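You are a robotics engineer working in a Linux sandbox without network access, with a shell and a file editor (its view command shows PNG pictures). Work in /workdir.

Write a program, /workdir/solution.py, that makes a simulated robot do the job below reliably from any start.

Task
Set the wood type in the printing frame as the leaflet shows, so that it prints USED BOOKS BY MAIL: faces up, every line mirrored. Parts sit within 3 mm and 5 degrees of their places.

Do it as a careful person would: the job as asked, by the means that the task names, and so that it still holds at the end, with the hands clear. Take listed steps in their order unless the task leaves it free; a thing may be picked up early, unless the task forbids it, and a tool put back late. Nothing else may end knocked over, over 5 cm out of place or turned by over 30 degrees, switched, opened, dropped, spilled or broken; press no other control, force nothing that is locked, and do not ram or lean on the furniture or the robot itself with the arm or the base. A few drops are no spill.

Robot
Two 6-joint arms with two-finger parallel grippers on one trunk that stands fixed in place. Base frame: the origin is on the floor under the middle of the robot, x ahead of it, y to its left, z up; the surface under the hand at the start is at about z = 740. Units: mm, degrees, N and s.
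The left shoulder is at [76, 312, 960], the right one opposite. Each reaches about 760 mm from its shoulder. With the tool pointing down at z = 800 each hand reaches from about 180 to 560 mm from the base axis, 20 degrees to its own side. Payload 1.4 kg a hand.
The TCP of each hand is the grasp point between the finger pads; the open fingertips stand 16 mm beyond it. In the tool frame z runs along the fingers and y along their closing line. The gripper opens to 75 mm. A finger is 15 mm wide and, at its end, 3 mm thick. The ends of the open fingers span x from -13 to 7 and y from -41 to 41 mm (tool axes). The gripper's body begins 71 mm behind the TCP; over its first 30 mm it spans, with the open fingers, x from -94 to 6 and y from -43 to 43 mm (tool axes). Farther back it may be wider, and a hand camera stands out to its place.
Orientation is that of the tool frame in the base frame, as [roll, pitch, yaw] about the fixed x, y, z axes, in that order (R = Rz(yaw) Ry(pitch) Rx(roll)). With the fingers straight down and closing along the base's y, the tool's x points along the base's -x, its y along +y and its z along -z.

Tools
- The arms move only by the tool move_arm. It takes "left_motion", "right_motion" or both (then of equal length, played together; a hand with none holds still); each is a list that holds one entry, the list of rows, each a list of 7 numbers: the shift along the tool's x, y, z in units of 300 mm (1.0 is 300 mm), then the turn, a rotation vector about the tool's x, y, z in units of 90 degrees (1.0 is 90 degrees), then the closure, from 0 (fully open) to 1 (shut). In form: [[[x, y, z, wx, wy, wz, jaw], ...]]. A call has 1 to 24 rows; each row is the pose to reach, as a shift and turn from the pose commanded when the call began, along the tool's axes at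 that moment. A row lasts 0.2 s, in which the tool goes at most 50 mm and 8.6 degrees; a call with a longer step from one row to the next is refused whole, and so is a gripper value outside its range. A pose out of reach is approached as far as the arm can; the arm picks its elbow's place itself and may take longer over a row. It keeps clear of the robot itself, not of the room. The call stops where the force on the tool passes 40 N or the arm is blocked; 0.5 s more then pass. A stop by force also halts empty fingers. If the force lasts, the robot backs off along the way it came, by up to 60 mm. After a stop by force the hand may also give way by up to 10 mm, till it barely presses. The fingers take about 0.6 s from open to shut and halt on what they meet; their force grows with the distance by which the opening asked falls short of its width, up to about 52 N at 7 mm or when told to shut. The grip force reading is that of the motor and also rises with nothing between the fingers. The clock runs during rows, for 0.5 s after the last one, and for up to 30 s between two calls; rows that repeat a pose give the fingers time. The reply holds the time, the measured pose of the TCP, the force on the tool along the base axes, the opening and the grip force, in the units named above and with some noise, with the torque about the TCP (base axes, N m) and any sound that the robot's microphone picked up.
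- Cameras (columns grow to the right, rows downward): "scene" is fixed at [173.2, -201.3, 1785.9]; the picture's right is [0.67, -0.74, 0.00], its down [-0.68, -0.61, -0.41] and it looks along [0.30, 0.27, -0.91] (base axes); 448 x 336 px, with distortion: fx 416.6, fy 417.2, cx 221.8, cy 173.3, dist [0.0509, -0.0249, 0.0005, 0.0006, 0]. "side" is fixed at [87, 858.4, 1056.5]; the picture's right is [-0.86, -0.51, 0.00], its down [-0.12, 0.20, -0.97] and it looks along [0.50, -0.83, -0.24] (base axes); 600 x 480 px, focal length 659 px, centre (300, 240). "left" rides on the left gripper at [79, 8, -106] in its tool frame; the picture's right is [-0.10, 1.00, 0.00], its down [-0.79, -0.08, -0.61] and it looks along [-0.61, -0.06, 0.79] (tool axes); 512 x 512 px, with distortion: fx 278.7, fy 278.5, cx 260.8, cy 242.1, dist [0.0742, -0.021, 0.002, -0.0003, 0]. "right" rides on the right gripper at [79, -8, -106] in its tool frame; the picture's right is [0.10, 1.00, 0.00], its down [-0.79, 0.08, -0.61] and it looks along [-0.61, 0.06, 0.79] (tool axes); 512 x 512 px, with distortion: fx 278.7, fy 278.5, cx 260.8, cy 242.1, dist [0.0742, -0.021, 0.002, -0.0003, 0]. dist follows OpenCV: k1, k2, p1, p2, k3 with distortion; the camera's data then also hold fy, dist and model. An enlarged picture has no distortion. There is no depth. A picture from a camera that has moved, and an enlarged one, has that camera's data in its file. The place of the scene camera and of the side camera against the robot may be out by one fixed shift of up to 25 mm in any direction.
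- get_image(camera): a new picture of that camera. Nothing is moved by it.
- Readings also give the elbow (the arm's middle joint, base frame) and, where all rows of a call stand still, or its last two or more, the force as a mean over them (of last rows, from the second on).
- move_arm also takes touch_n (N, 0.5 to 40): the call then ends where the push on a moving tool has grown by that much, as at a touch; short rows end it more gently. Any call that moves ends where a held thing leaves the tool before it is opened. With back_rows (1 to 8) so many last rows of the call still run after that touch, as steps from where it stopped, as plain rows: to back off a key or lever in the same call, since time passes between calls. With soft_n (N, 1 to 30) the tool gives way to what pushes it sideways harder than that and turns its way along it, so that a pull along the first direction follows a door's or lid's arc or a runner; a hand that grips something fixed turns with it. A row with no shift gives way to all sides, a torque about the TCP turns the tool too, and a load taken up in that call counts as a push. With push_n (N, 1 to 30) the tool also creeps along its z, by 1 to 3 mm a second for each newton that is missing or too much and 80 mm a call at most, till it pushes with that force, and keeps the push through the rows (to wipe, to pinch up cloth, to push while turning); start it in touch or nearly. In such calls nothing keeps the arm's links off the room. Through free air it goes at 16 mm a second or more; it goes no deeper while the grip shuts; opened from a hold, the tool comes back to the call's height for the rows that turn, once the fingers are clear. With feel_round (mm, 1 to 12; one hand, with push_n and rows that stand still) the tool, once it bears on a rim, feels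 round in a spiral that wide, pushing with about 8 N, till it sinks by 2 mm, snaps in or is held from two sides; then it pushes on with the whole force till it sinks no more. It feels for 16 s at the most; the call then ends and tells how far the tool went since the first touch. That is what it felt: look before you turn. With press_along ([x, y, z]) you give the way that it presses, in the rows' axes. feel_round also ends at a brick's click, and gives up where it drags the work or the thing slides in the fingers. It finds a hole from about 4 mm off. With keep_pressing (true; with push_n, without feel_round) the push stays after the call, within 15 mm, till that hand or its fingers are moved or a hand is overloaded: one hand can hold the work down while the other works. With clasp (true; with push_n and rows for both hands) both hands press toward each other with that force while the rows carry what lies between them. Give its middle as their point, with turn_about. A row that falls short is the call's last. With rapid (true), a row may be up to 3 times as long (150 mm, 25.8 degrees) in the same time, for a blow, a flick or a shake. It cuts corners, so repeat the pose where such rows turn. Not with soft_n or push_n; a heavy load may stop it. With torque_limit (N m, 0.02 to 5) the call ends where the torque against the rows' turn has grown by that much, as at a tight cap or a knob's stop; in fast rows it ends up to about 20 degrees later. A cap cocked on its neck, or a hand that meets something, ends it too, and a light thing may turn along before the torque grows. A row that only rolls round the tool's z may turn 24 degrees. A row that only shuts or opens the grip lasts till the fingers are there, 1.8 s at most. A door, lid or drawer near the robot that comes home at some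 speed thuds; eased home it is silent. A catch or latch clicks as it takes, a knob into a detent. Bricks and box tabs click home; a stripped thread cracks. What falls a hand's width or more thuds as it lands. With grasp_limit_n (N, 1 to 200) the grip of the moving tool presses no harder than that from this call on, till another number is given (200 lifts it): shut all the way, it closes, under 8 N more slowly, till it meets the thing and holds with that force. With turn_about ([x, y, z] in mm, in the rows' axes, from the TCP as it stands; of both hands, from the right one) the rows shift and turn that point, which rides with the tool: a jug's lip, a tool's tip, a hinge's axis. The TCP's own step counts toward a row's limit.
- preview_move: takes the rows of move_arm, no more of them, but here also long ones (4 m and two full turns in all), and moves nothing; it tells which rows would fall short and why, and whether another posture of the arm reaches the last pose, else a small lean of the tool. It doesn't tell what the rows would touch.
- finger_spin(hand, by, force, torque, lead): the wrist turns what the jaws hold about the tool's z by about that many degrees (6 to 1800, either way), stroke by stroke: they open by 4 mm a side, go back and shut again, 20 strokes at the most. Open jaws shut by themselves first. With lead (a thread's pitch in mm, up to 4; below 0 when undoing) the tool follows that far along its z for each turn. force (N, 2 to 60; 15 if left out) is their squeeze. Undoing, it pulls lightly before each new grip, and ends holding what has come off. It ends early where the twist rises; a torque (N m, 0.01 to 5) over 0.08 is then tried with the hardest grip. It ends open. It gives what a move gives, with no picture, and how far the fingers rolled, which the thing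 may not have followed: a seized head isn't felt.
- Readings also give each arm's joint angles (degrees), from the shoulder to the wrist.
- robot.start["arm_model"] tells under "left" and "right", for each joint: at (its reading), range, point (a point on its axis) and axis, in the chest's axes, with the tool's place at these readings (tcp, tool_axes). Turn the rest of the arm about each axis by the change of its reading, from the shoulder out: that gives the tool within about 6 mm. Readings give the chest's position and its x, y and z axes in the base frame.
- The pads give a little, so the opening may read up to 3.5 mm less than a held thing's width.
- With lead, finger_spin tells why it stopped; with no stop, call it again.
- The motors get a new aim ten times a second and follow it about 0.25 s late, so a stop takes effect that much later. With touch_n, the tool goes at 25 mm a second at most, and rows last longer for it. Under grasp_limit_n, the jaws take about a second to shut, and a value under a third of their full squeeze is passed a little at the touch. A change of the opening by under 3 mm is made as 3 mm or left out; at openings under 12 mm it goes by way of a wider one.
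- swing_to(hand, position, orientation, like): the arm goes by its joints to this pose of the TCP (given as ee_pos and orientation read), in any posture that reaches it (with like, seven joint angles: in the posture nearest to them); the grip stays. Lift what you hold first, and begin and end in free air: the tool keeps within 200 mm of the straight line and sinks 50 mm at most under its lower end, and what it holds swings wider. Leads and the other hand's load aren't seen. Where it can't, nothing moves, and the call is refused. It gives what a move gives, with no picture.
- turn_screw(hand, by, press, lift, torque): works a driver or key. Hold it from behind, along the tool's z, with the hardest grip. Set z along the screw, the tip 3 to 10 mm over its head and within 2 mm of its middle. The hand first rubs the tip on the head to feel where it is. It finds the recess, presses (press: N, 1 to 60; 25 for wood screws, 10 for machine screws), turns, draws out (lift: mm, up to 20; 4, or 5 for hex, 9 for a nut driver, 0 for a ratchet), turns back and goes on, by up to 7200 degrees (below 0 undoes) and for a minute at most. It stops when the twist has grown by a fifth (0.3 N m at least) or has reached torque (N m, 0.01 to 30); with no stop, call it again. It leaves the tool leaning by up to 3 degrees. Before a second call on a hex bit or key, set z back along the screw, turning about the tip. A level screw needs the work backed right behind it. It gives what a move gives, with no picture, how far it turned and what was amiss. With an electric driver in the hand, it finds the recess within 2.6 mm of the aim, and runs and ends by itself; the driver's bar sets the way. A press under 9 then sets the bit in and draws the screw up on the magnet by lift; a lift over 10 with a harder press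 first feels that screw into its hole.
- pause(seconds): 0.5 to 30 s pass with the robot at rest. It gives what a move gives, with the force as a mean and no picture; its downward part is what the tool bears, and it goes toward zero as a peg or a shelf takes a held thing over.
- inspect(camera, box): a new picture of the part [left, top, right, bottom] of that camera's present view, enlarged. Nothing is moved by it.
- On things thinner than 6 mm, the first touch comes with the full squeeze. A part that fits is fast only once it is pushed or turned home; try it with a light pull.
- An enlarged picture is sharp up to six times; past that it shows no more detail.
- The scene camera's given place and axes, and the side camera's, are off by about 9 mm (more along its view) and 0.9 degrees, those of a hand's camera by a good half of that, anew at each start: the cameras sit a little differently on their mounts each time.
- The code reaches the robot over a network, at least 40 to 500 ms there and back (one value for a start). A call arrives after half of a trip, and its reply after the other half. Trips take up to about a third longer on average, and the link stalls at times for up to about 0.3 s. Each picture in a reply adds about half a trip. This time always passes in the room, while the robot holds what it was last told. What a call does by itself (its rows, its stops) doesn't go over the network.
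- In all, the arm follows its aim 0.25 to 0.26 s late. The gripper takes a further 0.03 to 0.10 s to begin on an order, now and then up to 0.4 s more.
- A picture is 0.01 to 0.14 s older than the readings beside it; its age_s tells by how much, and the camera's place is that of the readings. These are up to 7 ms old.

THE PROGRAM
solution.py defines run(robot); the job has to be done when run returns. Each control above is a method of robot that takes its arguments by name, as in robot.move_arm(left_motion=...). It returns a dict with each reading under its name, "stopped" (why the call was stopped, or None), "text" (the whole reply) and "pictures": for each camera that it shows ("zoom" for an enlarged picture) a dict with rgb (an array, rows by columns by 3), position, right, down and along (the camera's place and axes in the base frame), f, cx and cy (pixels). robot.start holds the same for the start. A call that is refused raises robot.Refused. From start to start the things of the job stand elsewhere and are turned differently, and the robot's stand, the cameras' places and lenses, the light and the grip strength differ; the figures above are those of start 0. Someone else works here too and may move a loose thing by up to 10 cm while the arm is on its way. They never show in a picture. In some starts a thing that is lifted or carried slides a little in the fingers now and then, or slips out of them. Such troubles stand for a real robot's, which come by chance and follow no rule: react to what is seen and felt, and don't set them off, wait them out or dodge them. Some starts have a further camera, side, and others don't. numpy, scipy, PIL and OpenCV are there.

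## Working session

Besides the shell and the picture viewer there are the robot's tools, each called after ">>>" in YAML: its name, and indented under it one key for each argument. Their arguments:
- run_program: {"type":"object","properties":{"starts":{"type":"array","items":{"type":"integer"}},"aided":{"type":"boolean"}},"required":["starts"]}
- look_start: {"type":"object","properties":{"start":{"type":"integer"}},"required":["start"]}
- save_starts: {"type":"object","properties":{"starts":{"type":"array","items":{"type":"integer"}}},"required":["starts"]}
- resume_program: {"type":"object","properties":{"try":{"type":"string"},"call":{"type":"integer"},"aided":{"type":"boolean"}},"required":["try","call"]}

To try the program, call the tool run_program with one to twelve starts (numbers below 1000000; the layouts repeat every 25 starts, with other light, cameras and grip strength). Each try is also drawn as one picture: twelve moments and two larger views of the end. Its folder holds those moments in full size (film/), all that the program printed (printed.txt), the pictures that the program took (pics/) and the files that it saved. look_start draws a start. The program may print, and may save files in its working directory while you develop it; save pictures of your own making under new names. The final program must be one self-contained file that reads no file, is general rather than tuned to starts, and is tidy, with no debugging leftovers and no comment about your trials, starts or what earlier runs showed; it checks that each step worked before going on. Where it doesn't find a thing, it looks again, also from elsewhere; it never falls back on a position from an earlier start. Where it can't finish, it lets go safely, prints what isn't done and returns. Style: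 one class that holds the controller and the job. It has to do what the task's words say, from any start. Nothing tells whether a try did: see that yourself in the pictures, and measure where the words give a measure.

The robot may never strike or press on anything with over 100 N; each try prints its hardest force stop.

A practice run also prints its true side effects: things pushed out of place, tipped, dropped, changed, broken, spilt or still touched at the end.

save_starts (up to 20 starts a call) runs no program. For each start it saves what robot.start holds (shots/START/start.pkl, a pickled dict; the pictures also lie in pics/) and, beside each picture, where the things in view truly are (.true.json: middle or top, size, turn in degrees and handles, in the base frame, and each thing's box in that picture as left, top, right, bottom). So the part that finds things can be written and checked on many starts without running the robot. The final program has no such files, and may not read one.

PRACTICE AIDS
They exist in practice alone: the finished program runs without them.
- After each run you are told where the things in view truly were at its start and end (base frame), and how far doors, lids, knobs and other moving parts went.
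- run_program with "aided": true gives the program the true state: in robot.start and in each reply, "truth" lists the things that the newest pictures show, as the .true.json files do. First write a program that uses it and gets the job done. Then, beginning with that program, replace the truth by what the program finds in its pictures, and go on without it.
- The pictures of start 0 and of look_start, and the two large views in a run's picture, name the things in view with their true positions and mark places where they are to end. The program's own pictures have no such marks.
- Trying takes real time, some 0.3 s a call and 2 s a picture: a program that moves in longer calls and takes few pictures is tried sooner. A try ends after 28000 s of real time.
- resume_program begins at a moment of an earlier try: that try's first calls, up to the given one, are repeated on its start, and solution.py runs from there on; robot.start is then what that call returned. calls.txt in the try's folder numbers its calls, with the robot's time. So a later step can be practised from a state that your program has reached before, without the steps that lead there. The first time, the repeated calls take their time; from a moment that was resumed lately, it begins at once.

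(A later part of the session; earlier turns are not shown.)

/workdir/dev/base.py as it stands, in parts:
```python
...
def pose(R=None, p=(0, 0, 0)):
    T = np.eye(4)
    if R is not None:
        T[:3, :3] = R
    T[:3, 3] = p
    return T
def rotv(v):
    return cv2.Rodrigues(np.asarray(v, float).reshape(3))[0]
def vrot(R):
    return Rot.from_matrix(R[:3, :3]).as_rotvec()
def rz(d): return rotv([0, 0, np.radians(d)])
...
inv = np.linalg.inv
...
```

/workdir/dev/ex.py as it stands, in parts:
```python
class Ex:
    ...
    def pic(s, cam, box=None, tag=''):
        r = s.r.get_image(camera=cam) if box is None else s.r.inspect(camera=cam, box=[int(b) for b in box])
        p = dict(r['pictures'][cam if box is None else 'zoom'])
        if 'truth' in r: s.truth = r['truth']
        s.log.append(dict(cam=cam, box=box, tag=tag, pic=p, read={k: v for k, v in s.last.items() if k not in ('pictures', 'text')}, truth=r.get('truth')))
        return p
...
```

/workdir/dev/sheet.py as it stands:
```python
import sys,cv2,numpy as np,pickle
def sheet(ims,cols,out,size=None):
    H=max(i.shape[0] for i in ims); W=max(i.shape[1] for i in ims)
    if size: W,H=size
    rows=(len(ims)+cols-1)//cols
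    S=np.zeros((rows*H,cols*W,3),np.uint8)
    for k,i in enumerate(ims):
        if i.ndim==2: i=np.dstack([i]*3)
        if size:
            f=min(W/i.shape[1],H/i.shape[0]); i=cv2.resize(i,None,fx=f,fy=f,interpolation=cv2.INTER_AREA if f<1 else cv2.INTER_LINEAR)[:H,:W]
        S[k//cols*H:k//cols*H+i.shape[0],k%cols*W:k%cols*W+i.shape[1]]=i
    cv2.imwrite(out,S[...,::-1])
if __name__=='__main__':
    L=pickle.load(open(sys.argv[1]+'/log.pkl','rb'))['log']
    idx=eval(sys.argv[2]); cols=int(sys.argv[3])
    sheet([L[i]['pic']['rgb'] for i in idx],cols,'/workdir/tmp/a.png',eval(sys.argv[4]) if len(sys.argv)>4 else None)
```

View /workdir/tmp/a.png

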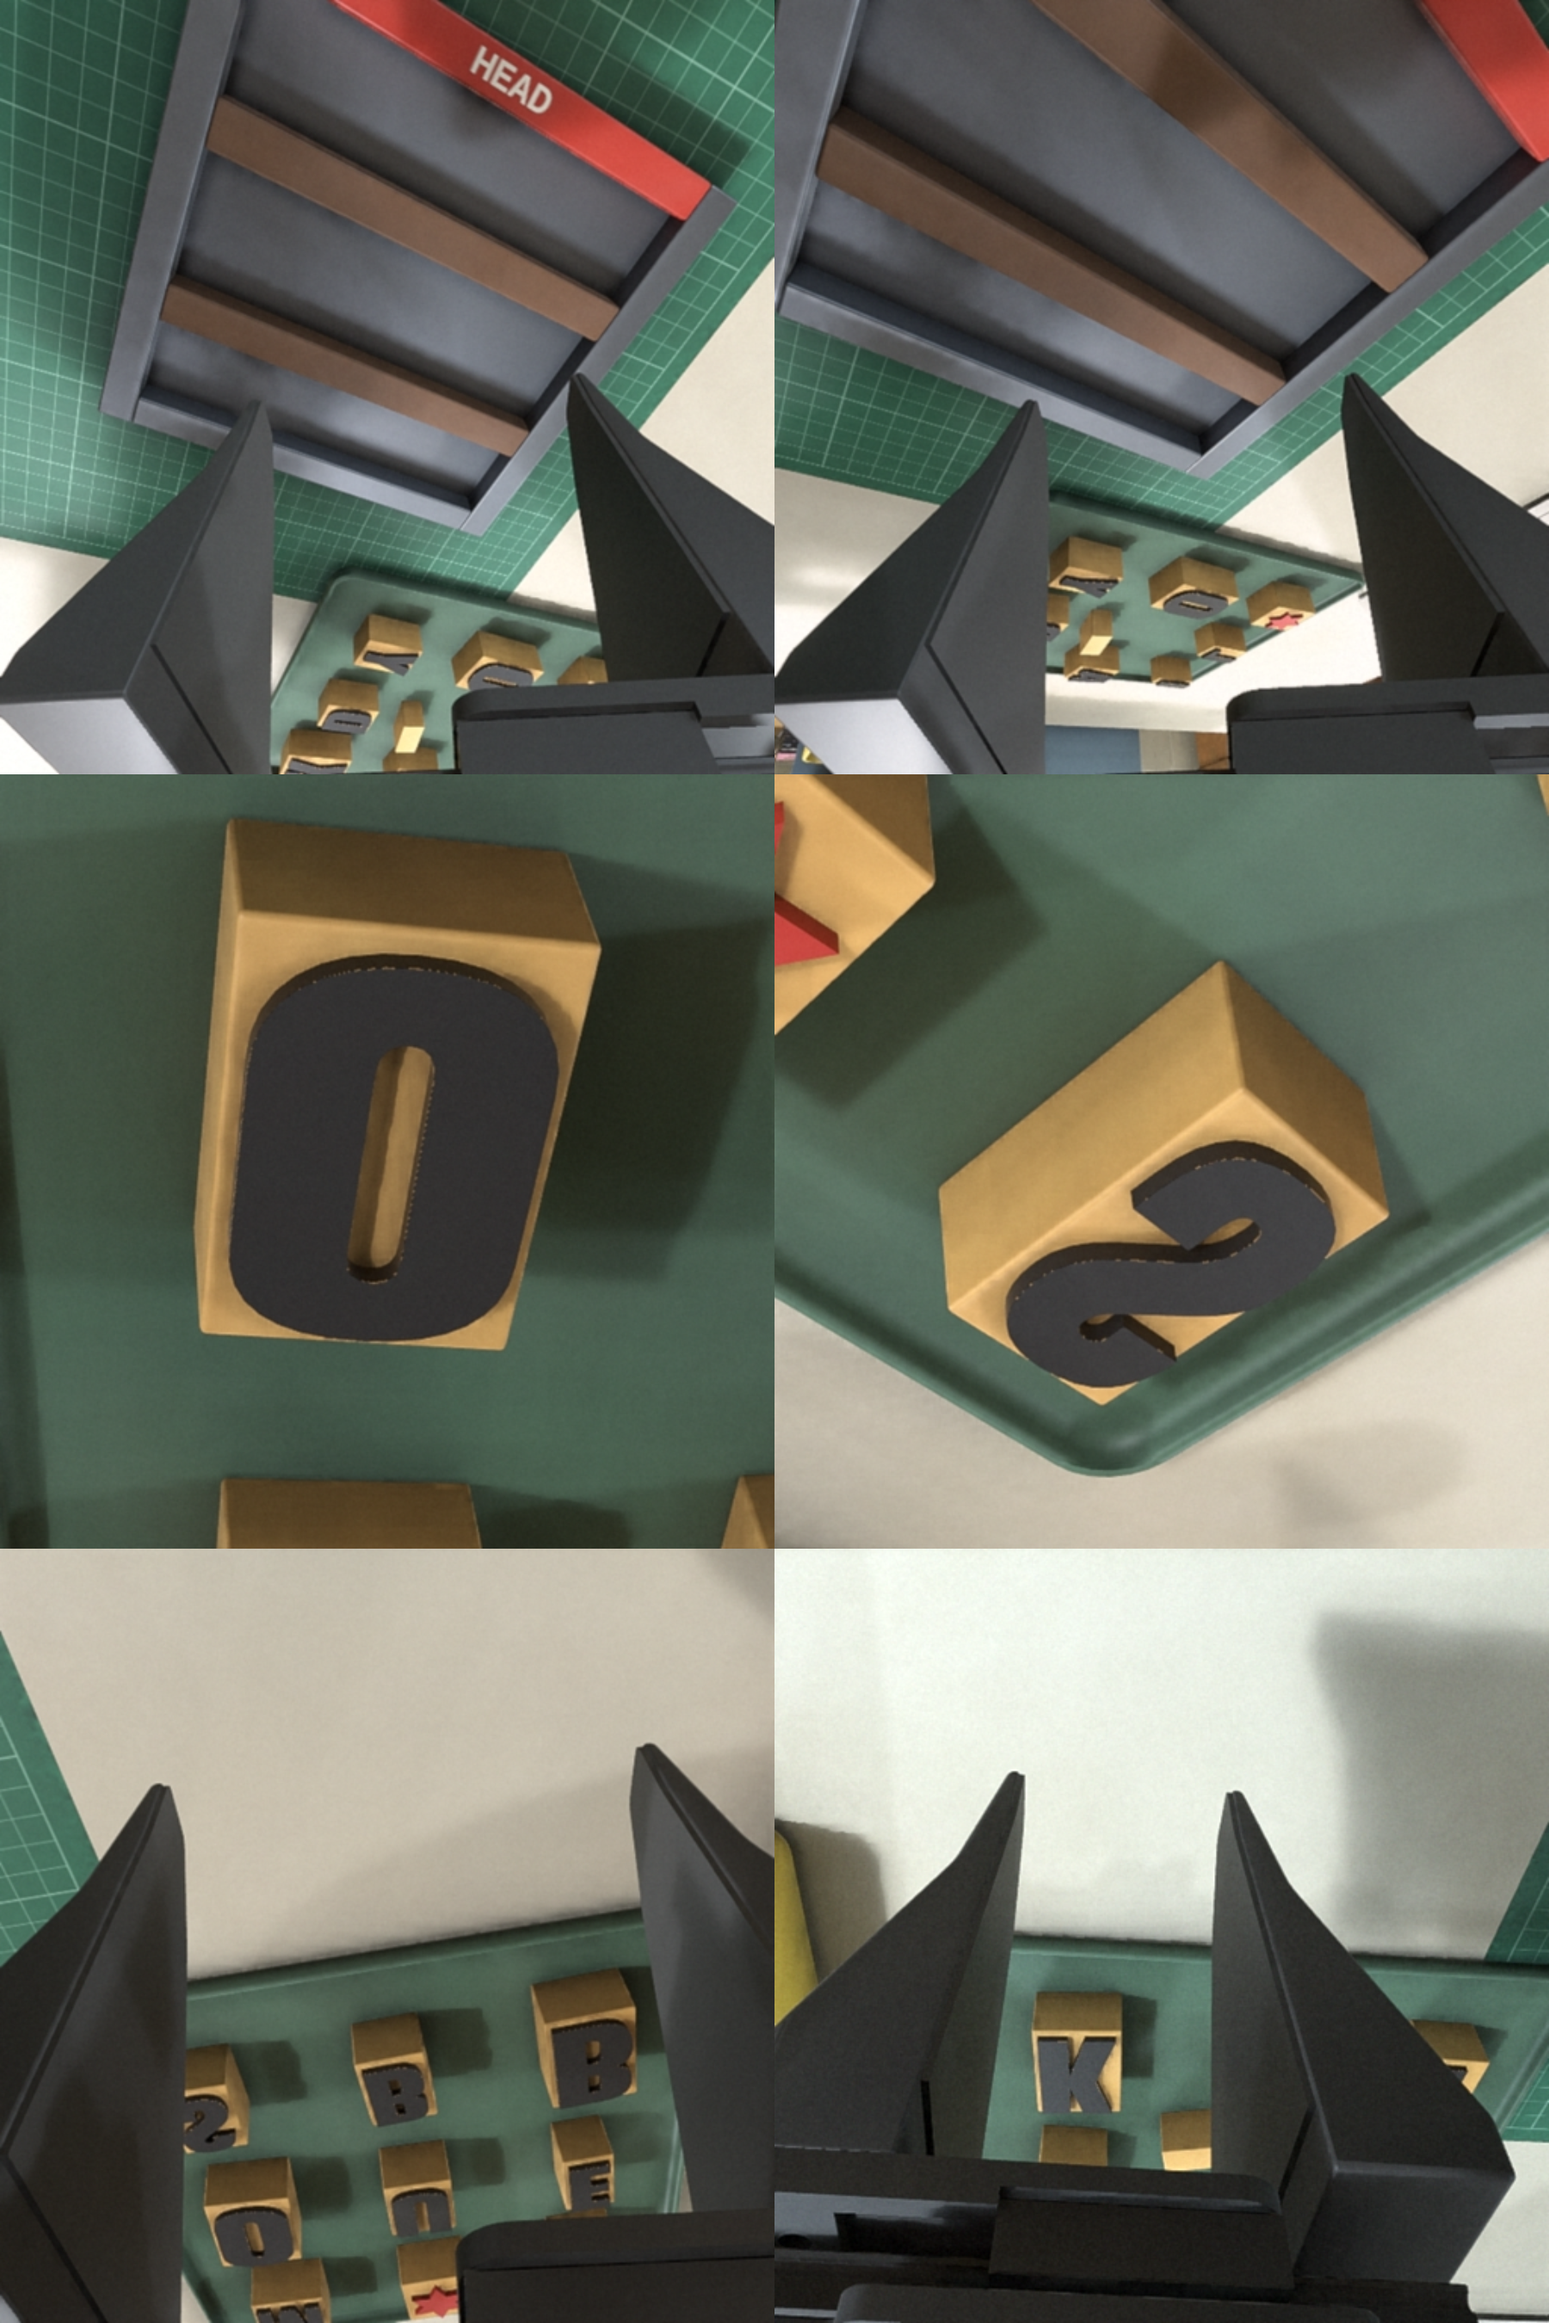

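```bash
cd /workdir; python3 - <<'E'
import pickle,numpy as np,cv2
L=pickle.load(open('runs/007_start0/log.pkl','rb'))['log']
B=[l['pic']['rgb'] for l in L if l['tag'].startswith('frame')]
Bk=[l['pic']['rgb'] for l in L if l['tag'].startswith('block')]
def c(n,im,u,v):
    u=int(u*512/784);v=int(v*512/784)
    x=im[v-2:v+3,u-2:u+3].reshape(-1,3).astype(float); m=x.mean(0)
    print(n,m.round(),x.std(0).round(1),np.log((m[[0,2]]+4)/(m[1]+4)).round(2))
c('mat',B[2],60,200);c('steel',B[2],400,130);c('steel',B[2],165,250);c('brown',B[2],400,210);c('red',B[2],650,160);c('table',B[2],740,400);c('finger',B[2],150,600)
c('brownside',B[19],300,185)
c('woodtop',Bk[5],265,165);c('woodside',Bk[5],400,100);c('ink',Bk[5],300,350);c('tray',Bk[5],100,350);c('trayshadow',Bk[5],650,350)
c('star',Bk[15],400,470);c('woodtopR',Bk[33],400,450);c('trayR',Bk[33],100,100)
E
cat > dev/vis.py <<'E'
from types import SimpleNamespace as NS
GROUND, STEEL, BROWN, RED, WOOD, INK, FINGER = range(7)
CHROMA = np.array([[-.25, -.1], [0, .1], [.33, -.3], [1.0, -.1], [.28, -.7], [0, .05], [0, .02]])

def apply(T, X):
    return np.asarray(X, float) @ T[:3, :3].T + T[:3, 3]

def make_view(pic, T=None):
    if T is None:
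        T = pose(Rot.from_matrix(np.array([pic['right'], pic['down'], pic['along']]).T).as_matrix(), pic['position'])
    rgb = np.asarray(pic['rgb'], np.float32)
    return NS(rgb=rgb, T=T, f=float(pic['f']), c=np.array([pic['cx'], pic['cy']], float) + HALF,
              free=np.ones(rgb.shape[:2], np.uint8))
HALF = -0.5
def project(view, X):
    C = apply(inv(view.T), X)
    return C[..., :2] / np.maximum(C[..., 2:], 1e-3) * view.f + view.c

def rays(view, uv):
    d = np.concatenate([(uv - view.c) / view.f, np.ones(uv.shape[:-1] + (1,))], -1) @ view.T[:3, :3].T
    return d / np.linalg.norm(d, axis=-1, keepdims=True)

def sample(img, uv):
    uv = uv.astype(np.float32)
    return cv2.remap(img, uv[..., 0], uv[..., 1], cv2.INTER_LINEAR, borderMode=cv2.BORDER_CONSTANT)

def chroma(rgb):
    return np.log((rgb[..., ::2] + 4) / (rgb[..., 1:2] + 4))

def rectify(view, centre, half, res):
    n = int(half / res)
    g = np.arange(-n, n + 1) * res
    X = np.stack([*np.meshgrid(g, g), np.zeros((len(g), len(g)))], -1) + centre
    uv = project(view, X)
    px = view.f * res / np.linalg.norm(centre - view.T[:3, 3])
    img = cv2.GaussianBlur(view.rgb, (0, 0), px / 2.5) if px > 1.3 else view.rgb
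    return sample(img, uv), sample(view.free.astype(np.float32), uv) > .99

def line_points(a, b, step, margin):
    length = np.linalg.norm(b - a)
    n = int(round((length - 2 * margin) / step))
    if n < 1:
        n, margin = 1, 0
    s = margin + (np.arange(n) + .5) / n * (length - 2 * margin)
    return np.hstack([a + np.outer(s / length, b - a), np.tile((b - a) / length, (n, 1))])

def make_shape(boxes, step, bevel=0.0, glyph=None, ink=INK):
    lo, hi = (np.array([b[k] for b in boxes], float) for k in (0, 1))
    pts = []
    for l, h in zip(lo, hi):
        for ax in range(3):
            for i in range(4):
                a = np.where([(i >> ((k - ax - 1) % 3)) & 1 for k in range(3)], h - bevel, l + bevel)
                b = a.copy()
                a[ax], b[ax] = l[ax], h[ax]
                pts.append(line_points(a, b, min(step, (h[ax] - l[ax]) / 5), 1.2))
    shape = NS(lo=lo, hi=hi, stuff=np.array([b[2] for b in boxes]), face=None, ink=ink)
    if glyph:
        shape.face = np.zeros((501, 501), np.uint8)
        cv2.fillPoly(shape.face, [np.round((g * 10 + 250) * 16).astype(np.int32) for g in glyph], 1, shift=4)
        for g in glyph:
            for a, b in zip(g, np.roll(g, -1, 0)):
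                for z in (BODY_H, TYPE_H):
                    pts.append(line_points(np.r_[a, z], np.r_[b, z], step, .3))
    pts = np.vstack(pts)
    shape.points, shape.tangents = pts[:, :3], pts[:, 3:]
    return shape
BODY_H, TYPE_H = 20., 23.

def cast(bodies, eye, D):
    """Distance, material and face of the first surface that each ray meets."""
    best = np.full(len(D), np.inf)
    stuff = np.zeros(len(D), int)
    face = np.zeros(len(D), int)
    for k, body in enumerate(bodies):
        s, R = body.shape, body.T[:3, :3]
        o, d = (eye - body.T[:3, 3]) @ R, D @ R
        d = np.where(np.abs(d) < 1e-9, 1e-9, d)
        a, b = (s.lo - o) / d[:, None], (s.hi - o) / d[:, None]
        near = np.minimum(a, b)
        t = near.max(2)
        t[(t > np.maximum(a, b).min(2)) | (t < 0)] = np.inf
        rows, j = np.arange(len(D)), t.argmin(1)
        hit = t[rows, j] < best
        best[hit], stuff[hit] = t[rows, j][hit], s.stuff[j][hit]
        face[hit] = (near[rows, j].argmax(1) + 3 * j + 30 * k + 1)[hit]
        if s.face is not None:
            z = np.linspace(TYPE_H, BODY_H, 9)
            t = (z - o[2]) / d[:, 2:]
            ij = np.clip(np.round((o[:2] + t[..., None] * d[:, None, :2]) * 10 + 250), 0, 500).astype(int)
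            t = np.where((s.face[ij[..., 1], ij[..., 0]] > 0) & (t > 0), t, np.inf).min(1)
            hit = t <= np.minimum(best + 1e-6, 1e9)
            best[hit], stuff[hit], face[hit] = t[hit], s.ink, -1
    return best, stuff, face

def visible_edges(view, body, others=(), held=False):
    """The model's edge points that show cleanly, with the materials on their two sides."""
    P, tang = body.shape.points, body.shape.tangents
    X, eye = apply(body.T, P), view.T[:3, 3]
    uv = project(view, X)
    dist = np.linalg.norm(X - eye, axis=1)
    t = project(view, apply(body.T, P + .1 * tang)) - uv
    size = np.linalg.norm(t, axis=1)
    n = t[:, ::-1] * [1, -1] / np.maximum(size, 1e-9)[:, None]
    h, w = view.free.shape
    keep = (uv > 4).all(1) & (uv < [w - 5, h - 5]).all(1) & (size > .025 * view.f / dist)
    if not held:
        keep &= sample(view.free.astype(np.float32), uv[None])[0] > .99
    i = np.flatnonzero(keep)
    near = .45 * view.f / dist[i]
    far = np.maximum(2.2, near * 1.5)
    off = np.stack([-far, -near, 0 * near, near, far])
    depth, stuff, face = (a.reshape(5, -1) for a in cast([body, *others], eye, rays(view, uv[i] + off[..., None] * n[i]).reshape(-1, 3)))
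    ok = (depth[2] > dist[i] - 1.3) & (stuff[0] == stuff[1]) & (stuff[3] == stuff[4]) & (face[1] != face[3])
    ok &= (stuff[1] != stuff[3]) | ((face[0] == face[1]) & (face[3] == face[4]))
    i = i[ok]
    return NS(P=P[i], n=n[i], a=stuff[1][ok], b=stuff[3][ok], i=i)

def find_edges(view, uv, edges, reach):
    """For each point, the offset along its normal to the picture's best matching edge, and a weight."""
    step = max(.5, reach / 12)
    k = int(np.ceil(reach / step)) + 4
    s = np.arange(-k, k + 1) * step
    n = edges.n[:, None]
    line = uv[:, None] + s[:, None] * n
    prof = np.mean([sample(view.rgb, line + j * step * n[..., ::-1] * [1, -1]) for j in (-3, -1.5, 0, 1.5, 3)], 0)
    prof = cv2.blur(prof, (3, 1))
    grad = np.linalg.norm(prof[:, 5:-3] - prof[:, 3:-5], axis=2) / 2
    level = prof[:, 4:-4].mean(2) + 25
    want = CHROMA[edges.b] - CHROMA[edges.a]
    power = (want ** 2).sum(1)
    seen = chroma(prof[:, 8:]) - chroma(prof[:, :-8])
    match = np.clip((seen * want[:, None]).sum(2) / np.maximum(power, 1e-3)[:, None] * 1.6, 0, 1) ** 2
    plain = power < .12
    match[plain] = 1
    s = s[4:-4]
    score = np.sqrt(grad / level) * match * np.exp(-.5 * (s / reach) ** 2)
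    score[:, 1:-1] *= (grad[:, 1:-1] >= grad[:, 2:]) & (grad[:, 1:-1] >= grad[:, :-2])
    j = score[:, 1:-1].argmax(1) + 1
    r = np.arange(len(j))
    l, m, h = grad[r, j - 1], grad[r, j], grad[r, j + 1]
    offset = s[j] + step * np.clip(.5 * (l - h) / np.minimum(l - 2 * m + h, -1e-6), -1, 1)
    weight = np.clip(score[r, j] / .25, 0, 1) ** 2 * np.where(plain, .25 if reach < 4 else .02, 1)
    return offset, weight, plain

def nudge(T, d):
    return T @ pose(rotv(d[3:]), d[:3])

def fit(view, body, sigma, others=(), held=False, reach=4.0, prior=None):
    """Move a body till its edges lie on the picture's. sigma: how far it may be off (mm, degrees), in its own axes."""
    T0 = body.T if prior is None else prior
    stiff = np.diag(1 / (np.array(sigma, float) * [1, 1, 1, *[np.pi / 180] * 3]) ** 2)
    body = NS(shape=body.shape, T=body.T.copy())
    px = view.f / np.linalg.norm(body.T[:3, 3] - view.T[:3, 3])
    reach = max(2., reach * px)
    out = NS(T=body.T, score=0., count=0, H=stiff)
    for r in [*np.geomspace(reach, 2, 2 + int(2 * np.log2(reach / 2))), 2]:
        e = visible_edges(view, body, others, held)
        if len(e.P) < 12:
            return out
        uv = project(view, apply(body.T, e.P))
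        offset, weight, plain = find_edges(view, uv, e, r)
        goal = (uv * e.n).sum(1) + offset
        for scale in (r, r / 2, r / 3, r / 4):
            X = apply(body.T, e.P)
            C = apply(inv(view.T), X)
            res = goal - (project(view, X) * e.n).sum(1)
            g = np.c_[e.n, -(e.n * C[:, :2]).sum(1) / C[:, 2]] * (view.f / C[:, 2:]) @ view.T[:3, :3].T @ body.T[:3, :3]
            J = np.c_[g, np.cross(e.P, g)]
            w = weight / (1 + (res / scale) ** 2) ** 2 / (scale * 2) ** 2
            D = inv(T0) @ body.T
            H = J.T @ (J * w[:, None]) + stiff
            body.T = nudge(body.T, np.linalg.solve(H, J.T @ (w * res) - stiff @ np.r_[D[:3, 3], vrot(D)]))
    good = (np.abs(res) < 1) * np.minimum(1, weight * 2)
    return NS(T=body.T, score=good[~plain].mean() if (~plain).any() else 0., count=good[~plain].sum(), H=H, e=e, res=res, w=w, goal=goal, plain=plain)

def best_match(image, template, res, angles):
    """Best normalised correlation of a turned template: score, x, y (mm from the middle), angle."""
    best = (-1, 0, 0, 0)
    mid = (template.shape[0] - 1) / 2
    for a in angles:
        t = cv2.warpAffine(template, cv2.getRotationMatrix2D((mid, mid), -a, 1), template.shape[1::-1])
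        m = cv2.matchTemplate(image, t, cv2.TM_CCORR)
        _, v, _, at = cv2.minMaxLoc(m)
        if v > best[0]:
            best = (v, *((np.array(at) - (np.array(m.shape[::-1]) - 1) / 2) * res), a)
    return best
E
cat > dev/dbg.py <<'E'
def overlay(view, fits, S=2):
    im=cv2.resize(np.clip(view.rgb,0,255).astype(np.uint8),None,fx=S,fy=S,interpolation=cv2.INTER_CUBIC)
    for f in fits:
        if not hasattr(f,'e'): continue
        uv=project(view,apply(f.T,f.e.P))
        for u,r,w,p in zip(uv,f.res,f.w,f.plain):
            c=((0,255,255) if p else (0,255,0)) if abs(r)<1 and w>0.02 else (255,0,255)
            cv2.circle(im,tuple(np.round(((u+.5)*S-.5)*16).astype(int).tolist()),16,c,-1,shift=4)
    return im
E
cat > dev/t_frame.py <<'E'
import sys,time; sys.path.insert(0,'/workdir/dev')
for f in ('base','vis','dbg'): exec(open(f'/workdir/dev/{f}.py').read())
from sheet import sheet
np.set_printoptions(precision=2,suppress=True,linewidth=200)
D=pickle.load(open('/workdir/runs/007_start0/log.pkl','rb')); L=D['log']
def readT(l):
    h=l['cam']; return pose(Rot.from_euler('xyz', l['read'][h + '_orientation'], degrees=True).as_matrix(), l['read'][h + '_ee_pos'])
def mask_fingers(view,tcp,w,grow=4):
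    for sg in (-1,1):
        V=np.array([[x,sg*(w/2+y),z] for x,y,z in [(6+grow,-grow,16+grow),(-8-grow,-grow,16+grow),(6+grow,4+grow,16+grow),(6+grow,28+grow,-60),(6+grow,-grow,-60),(-70,-grow,-60),(-70,28,-60)]])
        cv2.fillConvexPoly(view.free,cv2.convexHull(project(view,apply(tcp,V)).astype(np.int32)),0)
    V=np.array([[x,y,z] for x in (10,-94) for y in (-50,50) for z in (-66,-85)])
    cv2.fillConvexPoly(view.free,cv2.convexHull(project(view,apply(tcp,V)).astype(np.int32)),0)
names='X Xi Y Yi top floor rt r1a r1b r2a r2b'.split()
g0=np.array([97,83,91,77,19,3,15,39.5,25,-25,-39.5])
def frame_shape(g,bevel=0.15):
    X,Xi,Y,Yi,top,floor,rt,r1a,r1b,r2a,r2b=g
    return make_shape([((-X,-Y,0),(X,Y,floor),STEEL),((-X,-Y,floor),(-Xi,Y,top),STEEL),((Xi,-Y,floor),(X,Y,top),STEEL),((-Xi,-Y,floor),(Xi,-Yi,top),STEEL),((-Xi,Yi,floor),(Xi,Y,top),RED),((-Xi,r1b,floor),(Xi,r1a,rt),BROWN),((-Xi,r2b,floor),(Xi,r2a,rt),BROWN)],5,bevel)
def coarse(view,centre,half,angles):
    res=2.5
    im,ok=rectify(view,np.r_[centre,757],half+140,res)
    F=np.where(ok,np.clip(chroma(im)[...,0],-.3,.6),0).astype(np.float32)
    x,y=np.meshgrid(*[np.arange(-56,57)*res]*2)
    t=np.zeros(x.shape,np.float32); m=(abs(x)<97)&(abs(y)<91)
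    t[(abs(x)<83)&(y>77)&(y<91)]=.7; t[(abs(x)<83)&(abs(abs(y)-32)<7)]=.33
    t[m]-=t[m].mean(); t/=(t**2).sum()
    s,x,y,a=best_match(F,t,res,angles)
    return s,pose(rz(a),[centre[0]+x,centre[1]+y,740])
if __name__=='__main__':
    sh=frame_shape(g0); out=[];R=[]
    for l in L:
        if l['tag']!='frame': continue
        v=make_view(l['pic']); mask_fingers(v,readT(l),75)
        t0=time.time()
        s,T=coarse(v,np.array([394,15.]),50,np.arange(-20,13,4))
        f=fit(v,NS(shape=sh,T=T),[20,20,10,4,4,8],reach=10)
        f=fit(v,NS(shape=sh,T=f.T),[20,20,10,4,4,8],reach=3)
        print(l['cam'],round(s,2),f.T[:3,3],np.degrees(vrot(f.T)),round(f.score,2),int(f.count),round(time.time()-t0,2))
        out.append(overlay(v,[f])); R.append((l,f.T))
    pickle.dump([T for l,T in R],open('/workdir/tmp/fT.pkl','wb'))
    sheet([out[i] for i in (2,19,26,40)],2,'/workdir/tmp/a.png')
E
python3 dev/t_frame.py
```

```text
mat [50. 83. 69.] [1.3 1.4 1.1] [-0.47 -0.18]
steel [104. 106. 112.] [0.9 1.1 1. ] [-0.02  0.05]
steel [90. 92. 96.] [1.4 1.5 1.2] [-0.02  0.04]
brown [117.  89.  73.] [1. 1. 1.] [ 0.26 -0.18]
red [212.  79.  68.] [1.2 1.1 1.3] [ 0.95 -0.14]
table [232. 224. 207.] [1.1 1.  1. ] [ 0.04 -0.08]
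finger [57. 60. 60.] [1.3 1.3 1.4] [-0.05 -0.  ]
brownside [ 95.  97. 104.] [1.  1.6 1.3] [-0.02  0.06]
woodtop [199. 157.  97.] [1.4 1.3 1.2] [ 0.23 -0.47]
woodside [80. 61. 35.] [1.2 1.3 1.4] [ 0.25 -0.53]
ink [50. 49. 49.] [1.3 1.3 1.3] [ 0.01 -0.01]
tray [64. 80. 64.] [1.  1.4 1.2] [-0.2  -0.21]
trayshadow [37. 41. 29.] [0.9 0.8 1. ] [-0.1  -0.32]
star [199.  74.  68.] [1.6 1.1 1.4] [ 0.96 -0.07]
woodtopR [254. 243. 169.] [1.4 1.6 1.7] [ 0.05 -0.36]
trayR [104. 139. 123.] [2.1 2.5 1.8] [-0.28 -0.12]
left 0.77 [384.78  17.4  750.06] [ 0.72  3.22 -0.28] 0.59 141 0.15
left 0.65 [376.93   6.94 744.47] [-3.18  2.19 -0.81] 0.44 99 0.15
left 0.61 [388.79  20.71 745.69] [-0.14  3.04 -0.02] 0.53 111 0.14
left 0.64 [376.17   7.48 747.64] [-5.55  2.71 -0.04] 0.55 132 0.14
left 0.58 [381.5   18.41 743.46] [-5.31  3.61 -0.92] 0.43 71 0.13
left 0.66 [371.04   7.71 740.  ] [-1.99  3.36  0.25] 0.56 143 0.14
left 0.64 [374.04   6.3  745.56] [-1.74  3.26 -0.19] 0.52 128 0.15
left 0.61 [381.41  14.1  747.16] [-0.66  3.33  0.2 ] 0.53 116 0.13
left 0.77 [392.89  11.26 740.13] [-0.44  2.97 -0.05] 0.61 145 0.13
left 0.73 [395.93  10.8  749.4 ] [-5.83  2.72 -0.41] 0.53 116 0.13
left 0.71 [373.64  15.8  744.58] [-3.14  3.16 -1.22] 0.62 101 0.14
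left 0.74 [380.89   7.59 751.78] [ 0.68  3.39 -0.05] 0.7 113 0.15
left 0.63 [378.7   14.07 745.41] [0.34 2.81 0.13] 0.55 103 0.12
left 0.72 [393.28  12.82 737.09] [-0.96  2.53 -0.38] 0.53 82 0.13
left 0.72 [392.84  17.62 746.27] [-0.35  3.18 -0.21] 0.54 107 0.12
left 0.73 [390.75  15.95 738.73] [-4.61  2.82  0.17] 0.63 128 0.15
left 0.64 [382.1   11.44 747.48] [-1.07  2.14  0.25] 0.42 76 0.12
left 0.67 [386.88   9.44 756.58] [-1.96  2.72  0.21] 0.39 89 0.14
left 0.64 [392.94   9.76 741.19] [-4.57  1.04 -0.84] 0.6 87 0.13
left 0.36 [398.97 -38.96 741.11] [ 0.44 -0.    2.37] 0.0 0 0.17
left 0.52 [387.21   7.77 758.82] [-4.58  4.26 -0.43] 0.49 84 0.13
left 0.47 [387.05  18.83 746.7 ] [-2.97  3.41 -1.15] 0.56 95 0.14
right 0.74 [400.31  11.56 738.64] [-1.54  1.24 -2.86] 0.78 164 0.13
right 0.73 [399.86  15.12 740.69] [-2.25  3.74 -1.64] 0.65 152 0.13
right 0.73 [401.93  16.3  737.04] [ 0.66 -0.21 -3.08] 0.56 130 0.13
right 0.74 [398.71  11.7  741.39] [-3.52  2.26 -2.59] 0.63 128 0.13
right 0.77 [398.8   14.   740.65] [-2.41  2.64 -2.34] 0.74 181 0.13
right 0.71 [397.14  15.02 737.64] [-2.59 -1.17 -3.7 ] 0.54 105 0.14
right 0.57 [399.4   19.79 736.52] [ 0.74  0.63 -2.53] 0.53 108 0.15
right 0.81 [397.25  15.35 735.25] [-2.65 -0.12 -3.19] 0.79 131 0.13
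right 0.68 [393.17  14.3  734.21] [-2.58  2.07 -2.37] 0.53 111 0.14
right 0.72 [396.27  13.54 740.1 ] [-3.01 -3.42 -3.43] 0.71 160 0.14
right 0.74 [400.86  13.1  741.77] [-1.93 -0.11 -3.08] 0.57 109 0.14
right 0.77 [398.87  11.4  741.56] [-3.14  1.96 -2.44] 0.73 134 0.13
right 0.75 [398.67   8.69 737.69] [ 1.52 -1.25 -3.17] 0.66 155 0.13
right 0.53 [396.51  18.3  736.93] [-2.06 -1.21 -3.58] 0.59 123 0.13
right 0.57 [402.03  13.   737.99] [-1.03 -0.49 -3.13] 0.66 117 0.13
right 0.49 [395.31   9.04 735.21] [-0.99 -0.08 -2.95] 0.57 95 0.13
right 0.75 [400.3   13.69 737.98] [-1.83  1.84 -2.79] 0.65 137 0.13
right 0.53 [400.84  18.8  736.84] [ 0.92  0.26 -3.12] 0.56 115 0.13
right 0.69 [396.52  19.15 736.29] [ 0.9   0.12 -3.24] 0.55 128 0.14
right 0.75 [397.61   9.25 736.9 ] [ 2.28 -0.17 -2.95] 0.62 145 0.13
right 0.57 [399.34  10.44 738.78] [-3.03  0.68 -2.94] 0.52 90 0.13
right 0.74 [390.71  19.5  738.82] [-0.9   0.5  -2.73] 0.63 118 0.13
```

View /workdir/tmp/a.png

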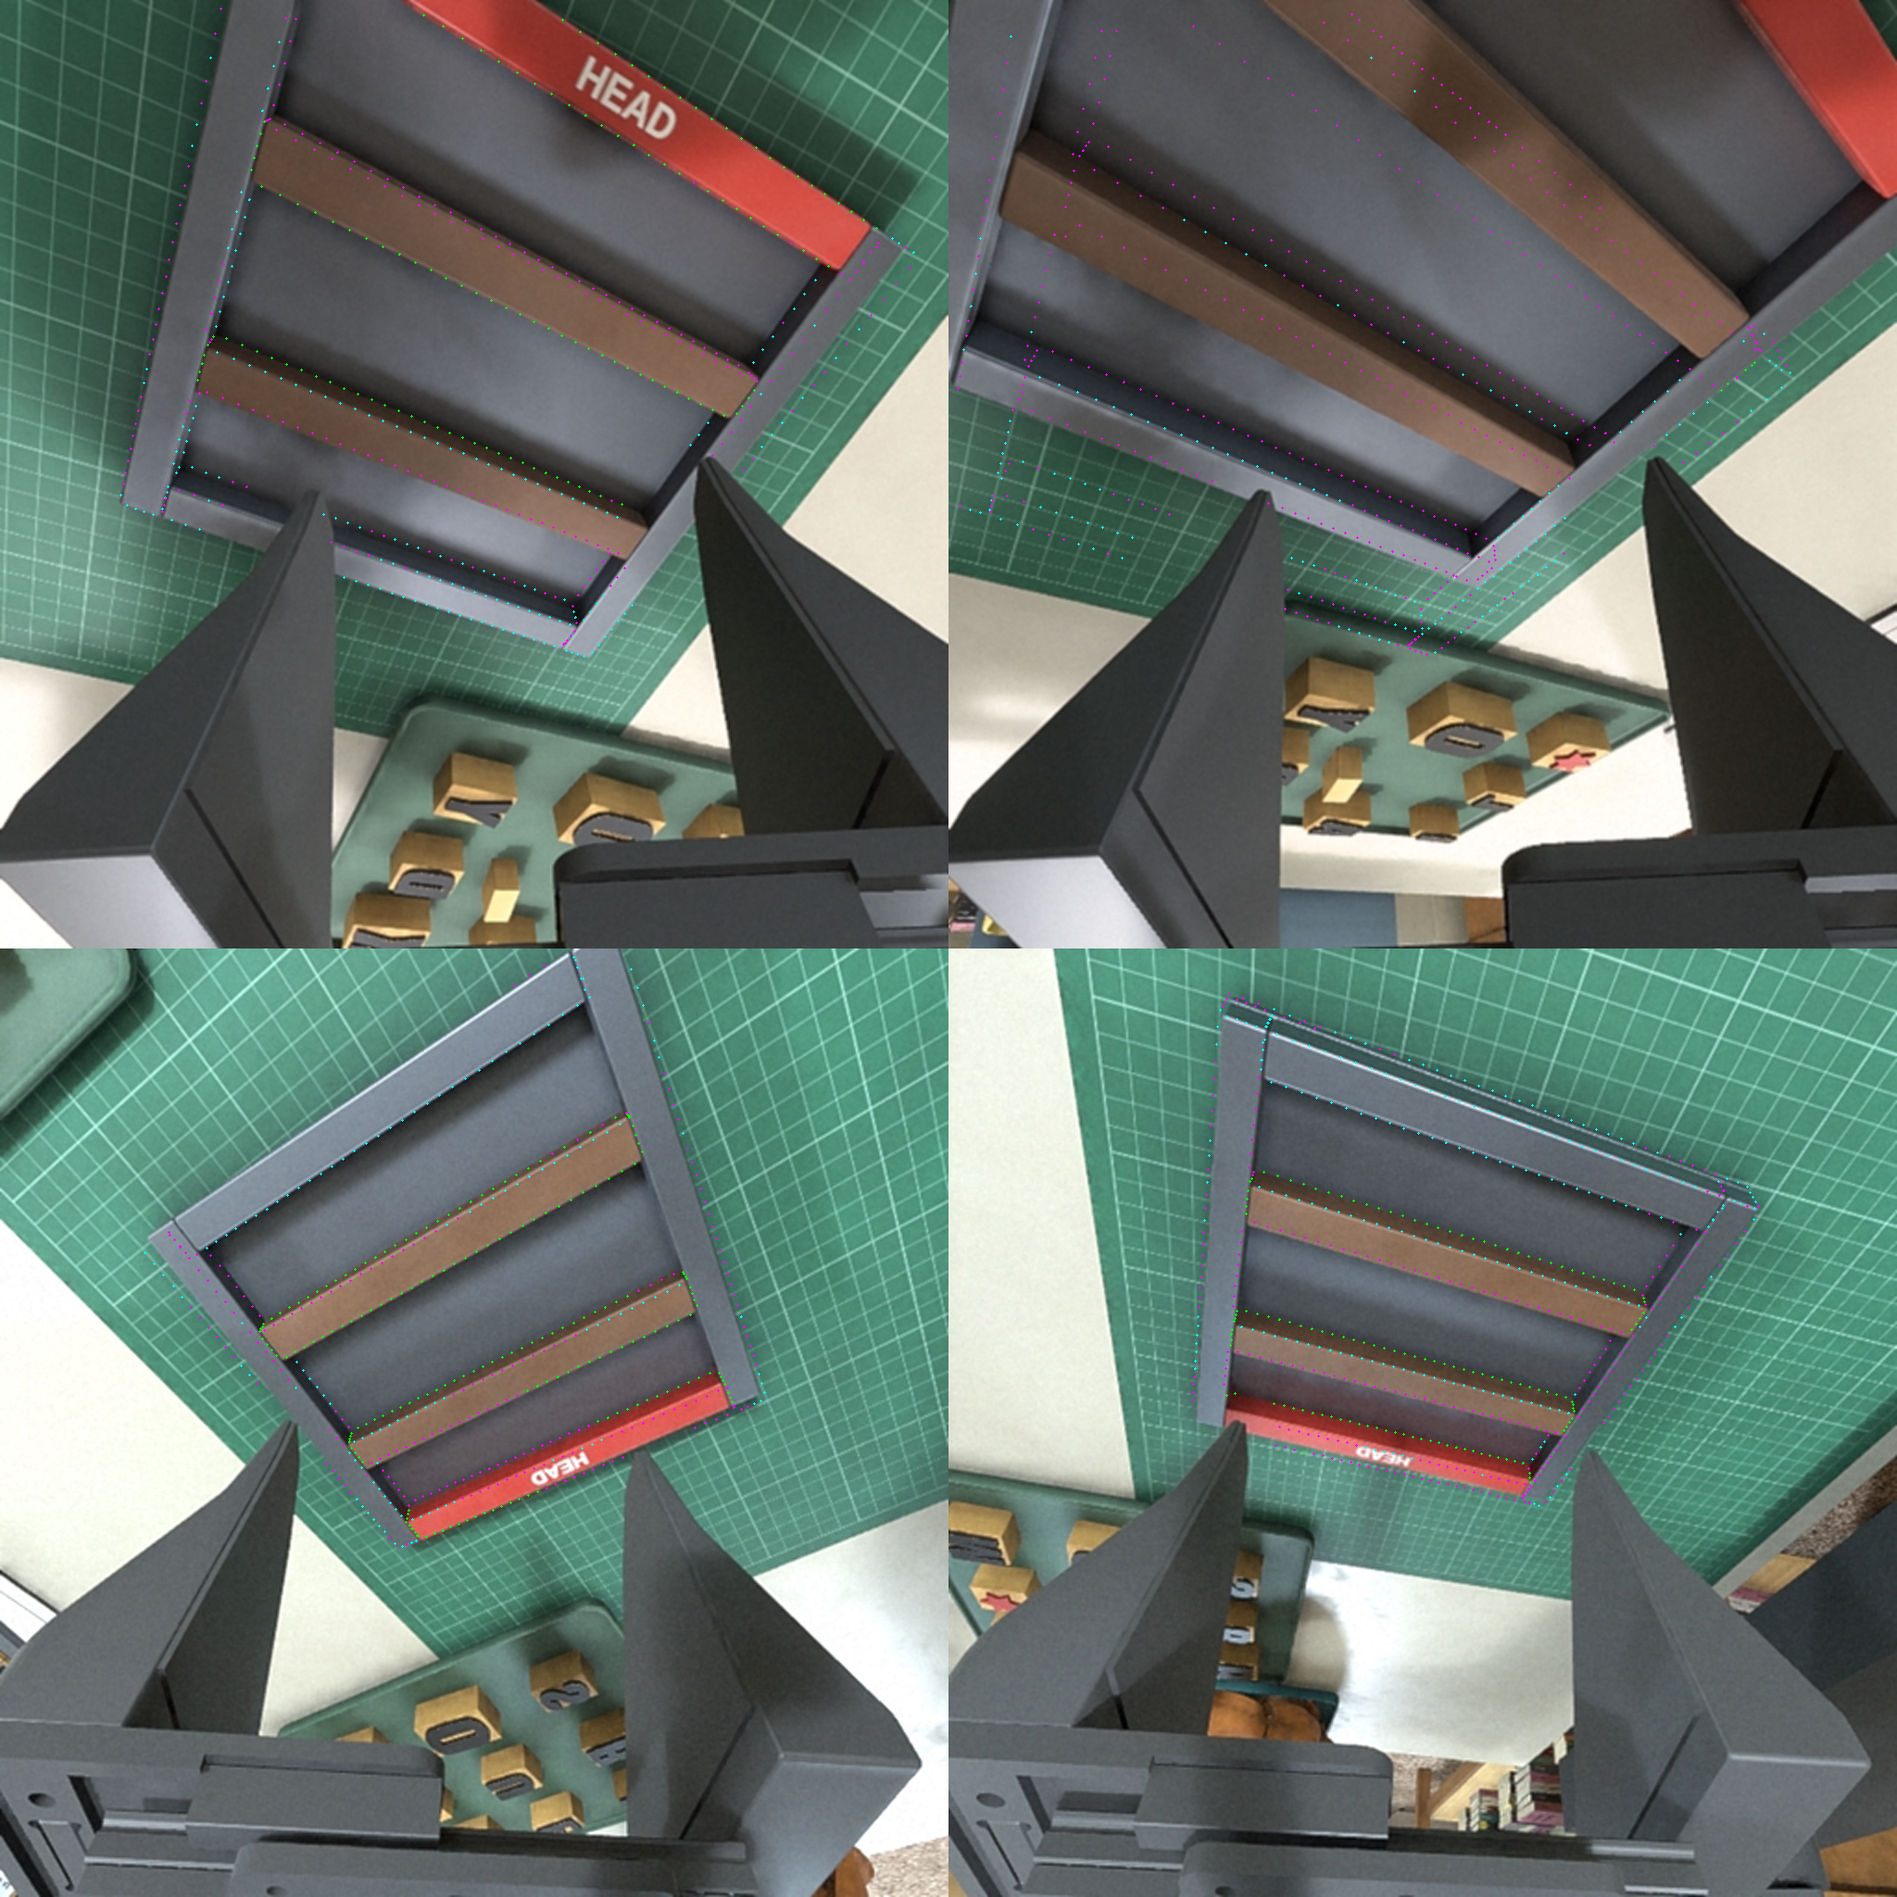

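```bash
cd /workdir; sed -i 's/^CHROMA = .*/CHROMA = np.array([[-.3, -.15], [-.02, .05], [.26, -.2], [.95, -.12], [.23, -.5], [0, 0], [-.03, 0]])/' dev/vis.py
cat > dev/t_geom.py <<'E'
exec(open('/workdir/dev/t_frame.py').read().split("if __name__")[0])
Ts=pickle.load(open('/workdir/tmp/fT.pkl','rb'))
LL=[l for l in L if l['tag']=='frame']
V=[]
for l,T in zip(LL,Ts):
    if T[1,3]<-20: continue
    v=make_view(l['pic']); mask_fingers(v,readT(l),75); V.append([v,T,l])
g=np.array([97,85,91,79,19,3,15,40,26,-26,-40.])
fixed=[0]
for it,r in enumerate([5,4,3,3,2,2,2]):
    sh=frame_shape(g)
    dP=[]
    for k in range(len(g)):
        g2=g.copy(); g2[k]+=1e-4; dP.append((frame_shape(g2).points-sh.points)/1e-4)
    dP=np.stack(dP,-1)
    Hs=np.zeros((len(g),len(g))); bs=np.zeros(len(g)); keep=[]; allres=[]
    for x in V:
        v,T,l=x
        b=NS(shape=sh,T=T); e=visible_edges(v,b)
        X=apply(T,e.P); uv=project(v,X); off,w,plain=find_edges(v,uv,e,r)
        w=np.where(plain,np.minimum(w*(10 if r>=4 else 1),.25),w)
        C=apply(inv(v.T),X)
        gr=np.c_[e.n, -(e.n * C[:, :2]).sum(1) / C[:, 2]] * (v.f / C[:, 2:]) @ v.T[:3, :3].T @ T[:3, :3]
        J=np.c_[gr,np.cross(e.P,gr)]; Jg=np.einsum('ni,nik->nk',gr,dP[e.i])
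        w=w/(1+(off/(r/3))**2)**2
        A=J.T@(J*w[:,None]); B=J.T@(Jg*w[:,None]); a=J.T@(w*off)
        Hs+=Jg.T@(Jg*w[:,None])-B.T@np.linalg.solve(A,B); bs+=Jg.T@(w*off)-B.T@np.linalg.solve(A,a)
        keep.append((A,B,a)); allres.append(off[~plain&(w>.1)])
    Hs[0,0]+=1e5; Hs[2,2]+=1e5;Hs[4,4]+=1e5
    dg=np.linalg.solve(Hs+1e-3*np.eye(len(g)),bs); g+=dg
    for x,(A,B,a) in zip(V,keep): x[1]=nudge(x[1],np.linalg.solve(A,a-B@dg))
    print(dict(zip(names,g.round(2).tolist())),np.concatenate(allres).std())
sh=frame_shape(g); out=[]; R=[]
for v,T,l in V:
    f=fit(v,NS(shape=sh,T=T),[20,20,10,4,4,8],reach=2); out.append(overlay(v,[f])); print(round(f.score,2),end=' ')
    R.append(dict(h=l['cam'],q=l['read'][l['cam']+'_joint angles'],tcp=readT(l),cam=v.T,T=f.T,H=f.H))
pickle.dump(R,open('/workdir/tmp/obs.pkl','wb'))
sheet([out[i] for i in (2,18,26,40)],2,'/workdir/tmp/a.png')
E
python3 dev/t_geom.py
```

```text
{'X': 97.0, 'Xi': 84.0, 'Y': 91.0, 'Yi': 78.29, 'top': 19.0, 'floor': 4.21, 'rt': 16.17, 'r1a': 40.51, 'r1b': 25.21, 'r2a': -24.65, 'r2b': -39.94} 1.264457479832375
{'X': 97.0, 'Xi': 83.46, 'Y': 91.0, 'Yi': 77.74, 'top': 19.0, 'floor': 5.37, 'rt': 17.25, 'r1a': 40.52, 'r1b': 24.79, 'r2a': -24.32, 'r2b': -40.03} 0.7374503741678389
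{'X': 97.0, 'Xi': 83.21, 'Y': 91.0, 'Yi': 77.38, 'top': 19.0, 'floor': 6.15, 'rt': 17.91, 'r1a': 40.45, 'r1b': 24.55, 'r2a': -24.27, 'r2b': -40.12} 0.465754619091825
{'X': 97.0, 'Xi': 83.04, 'Y': 91.0, 'Yi': 77.12, 'top': 19.0, 'floor': 6.65, 'rt': 18.36, 'r1a': 40.37, 'r1b': 24.39, 'r2a': -24.29, 'r2b': -40.2} 0.3917347761514933
{'X': 97.0, 'Xi': 82.97, 'Y': 91.0, 'Yi': 77.03, 'top': 19.0, 'floor': 6.84, 'rt': 18.54, 'r1a': 40.34, 'r1b': 24.32, 'r2a': -24.31, 'r2b': -40.25} 0.2907550985592876
{'X': 97.0, 'Xi': 82.91, 'Y': 91.0, 'Yi': 76.96, 'top': 19.0, 'floor': 6.98, 'rt': 18.69, 'r1a': 40.31, 'r1b': 24.28, 'r2a': -24.33, 'r2b': -40.28} 0.2802228638400837
{'X': 97.0, 'Xi': 82.87, 'Y': 91.0, 'Yi': 76.93, 'top': 19.0, 'floor': 7.06, 'rt': 18.8, 'r1a': 40.29, 'r1b': 24.26, 'r2a': -24.34, 'r2b': -40.31} 0.26740053115312673
0.98 0.95 0.97 0.97 0.92 0.94 0.96 0.99 0.95 0.8 0.83 0.94 0.98 0.95 0.9 0.9 0.98 0.91 0.96 0.92 0.97 1.0 0.95 0.98 0.99 0.99 0.93 0.88 0.95 0.87 0.95 1.0 0.99 0.96 0.96 1.0 0.92 0.99 0.94 0.96 0.97 0.95 0.98 
```

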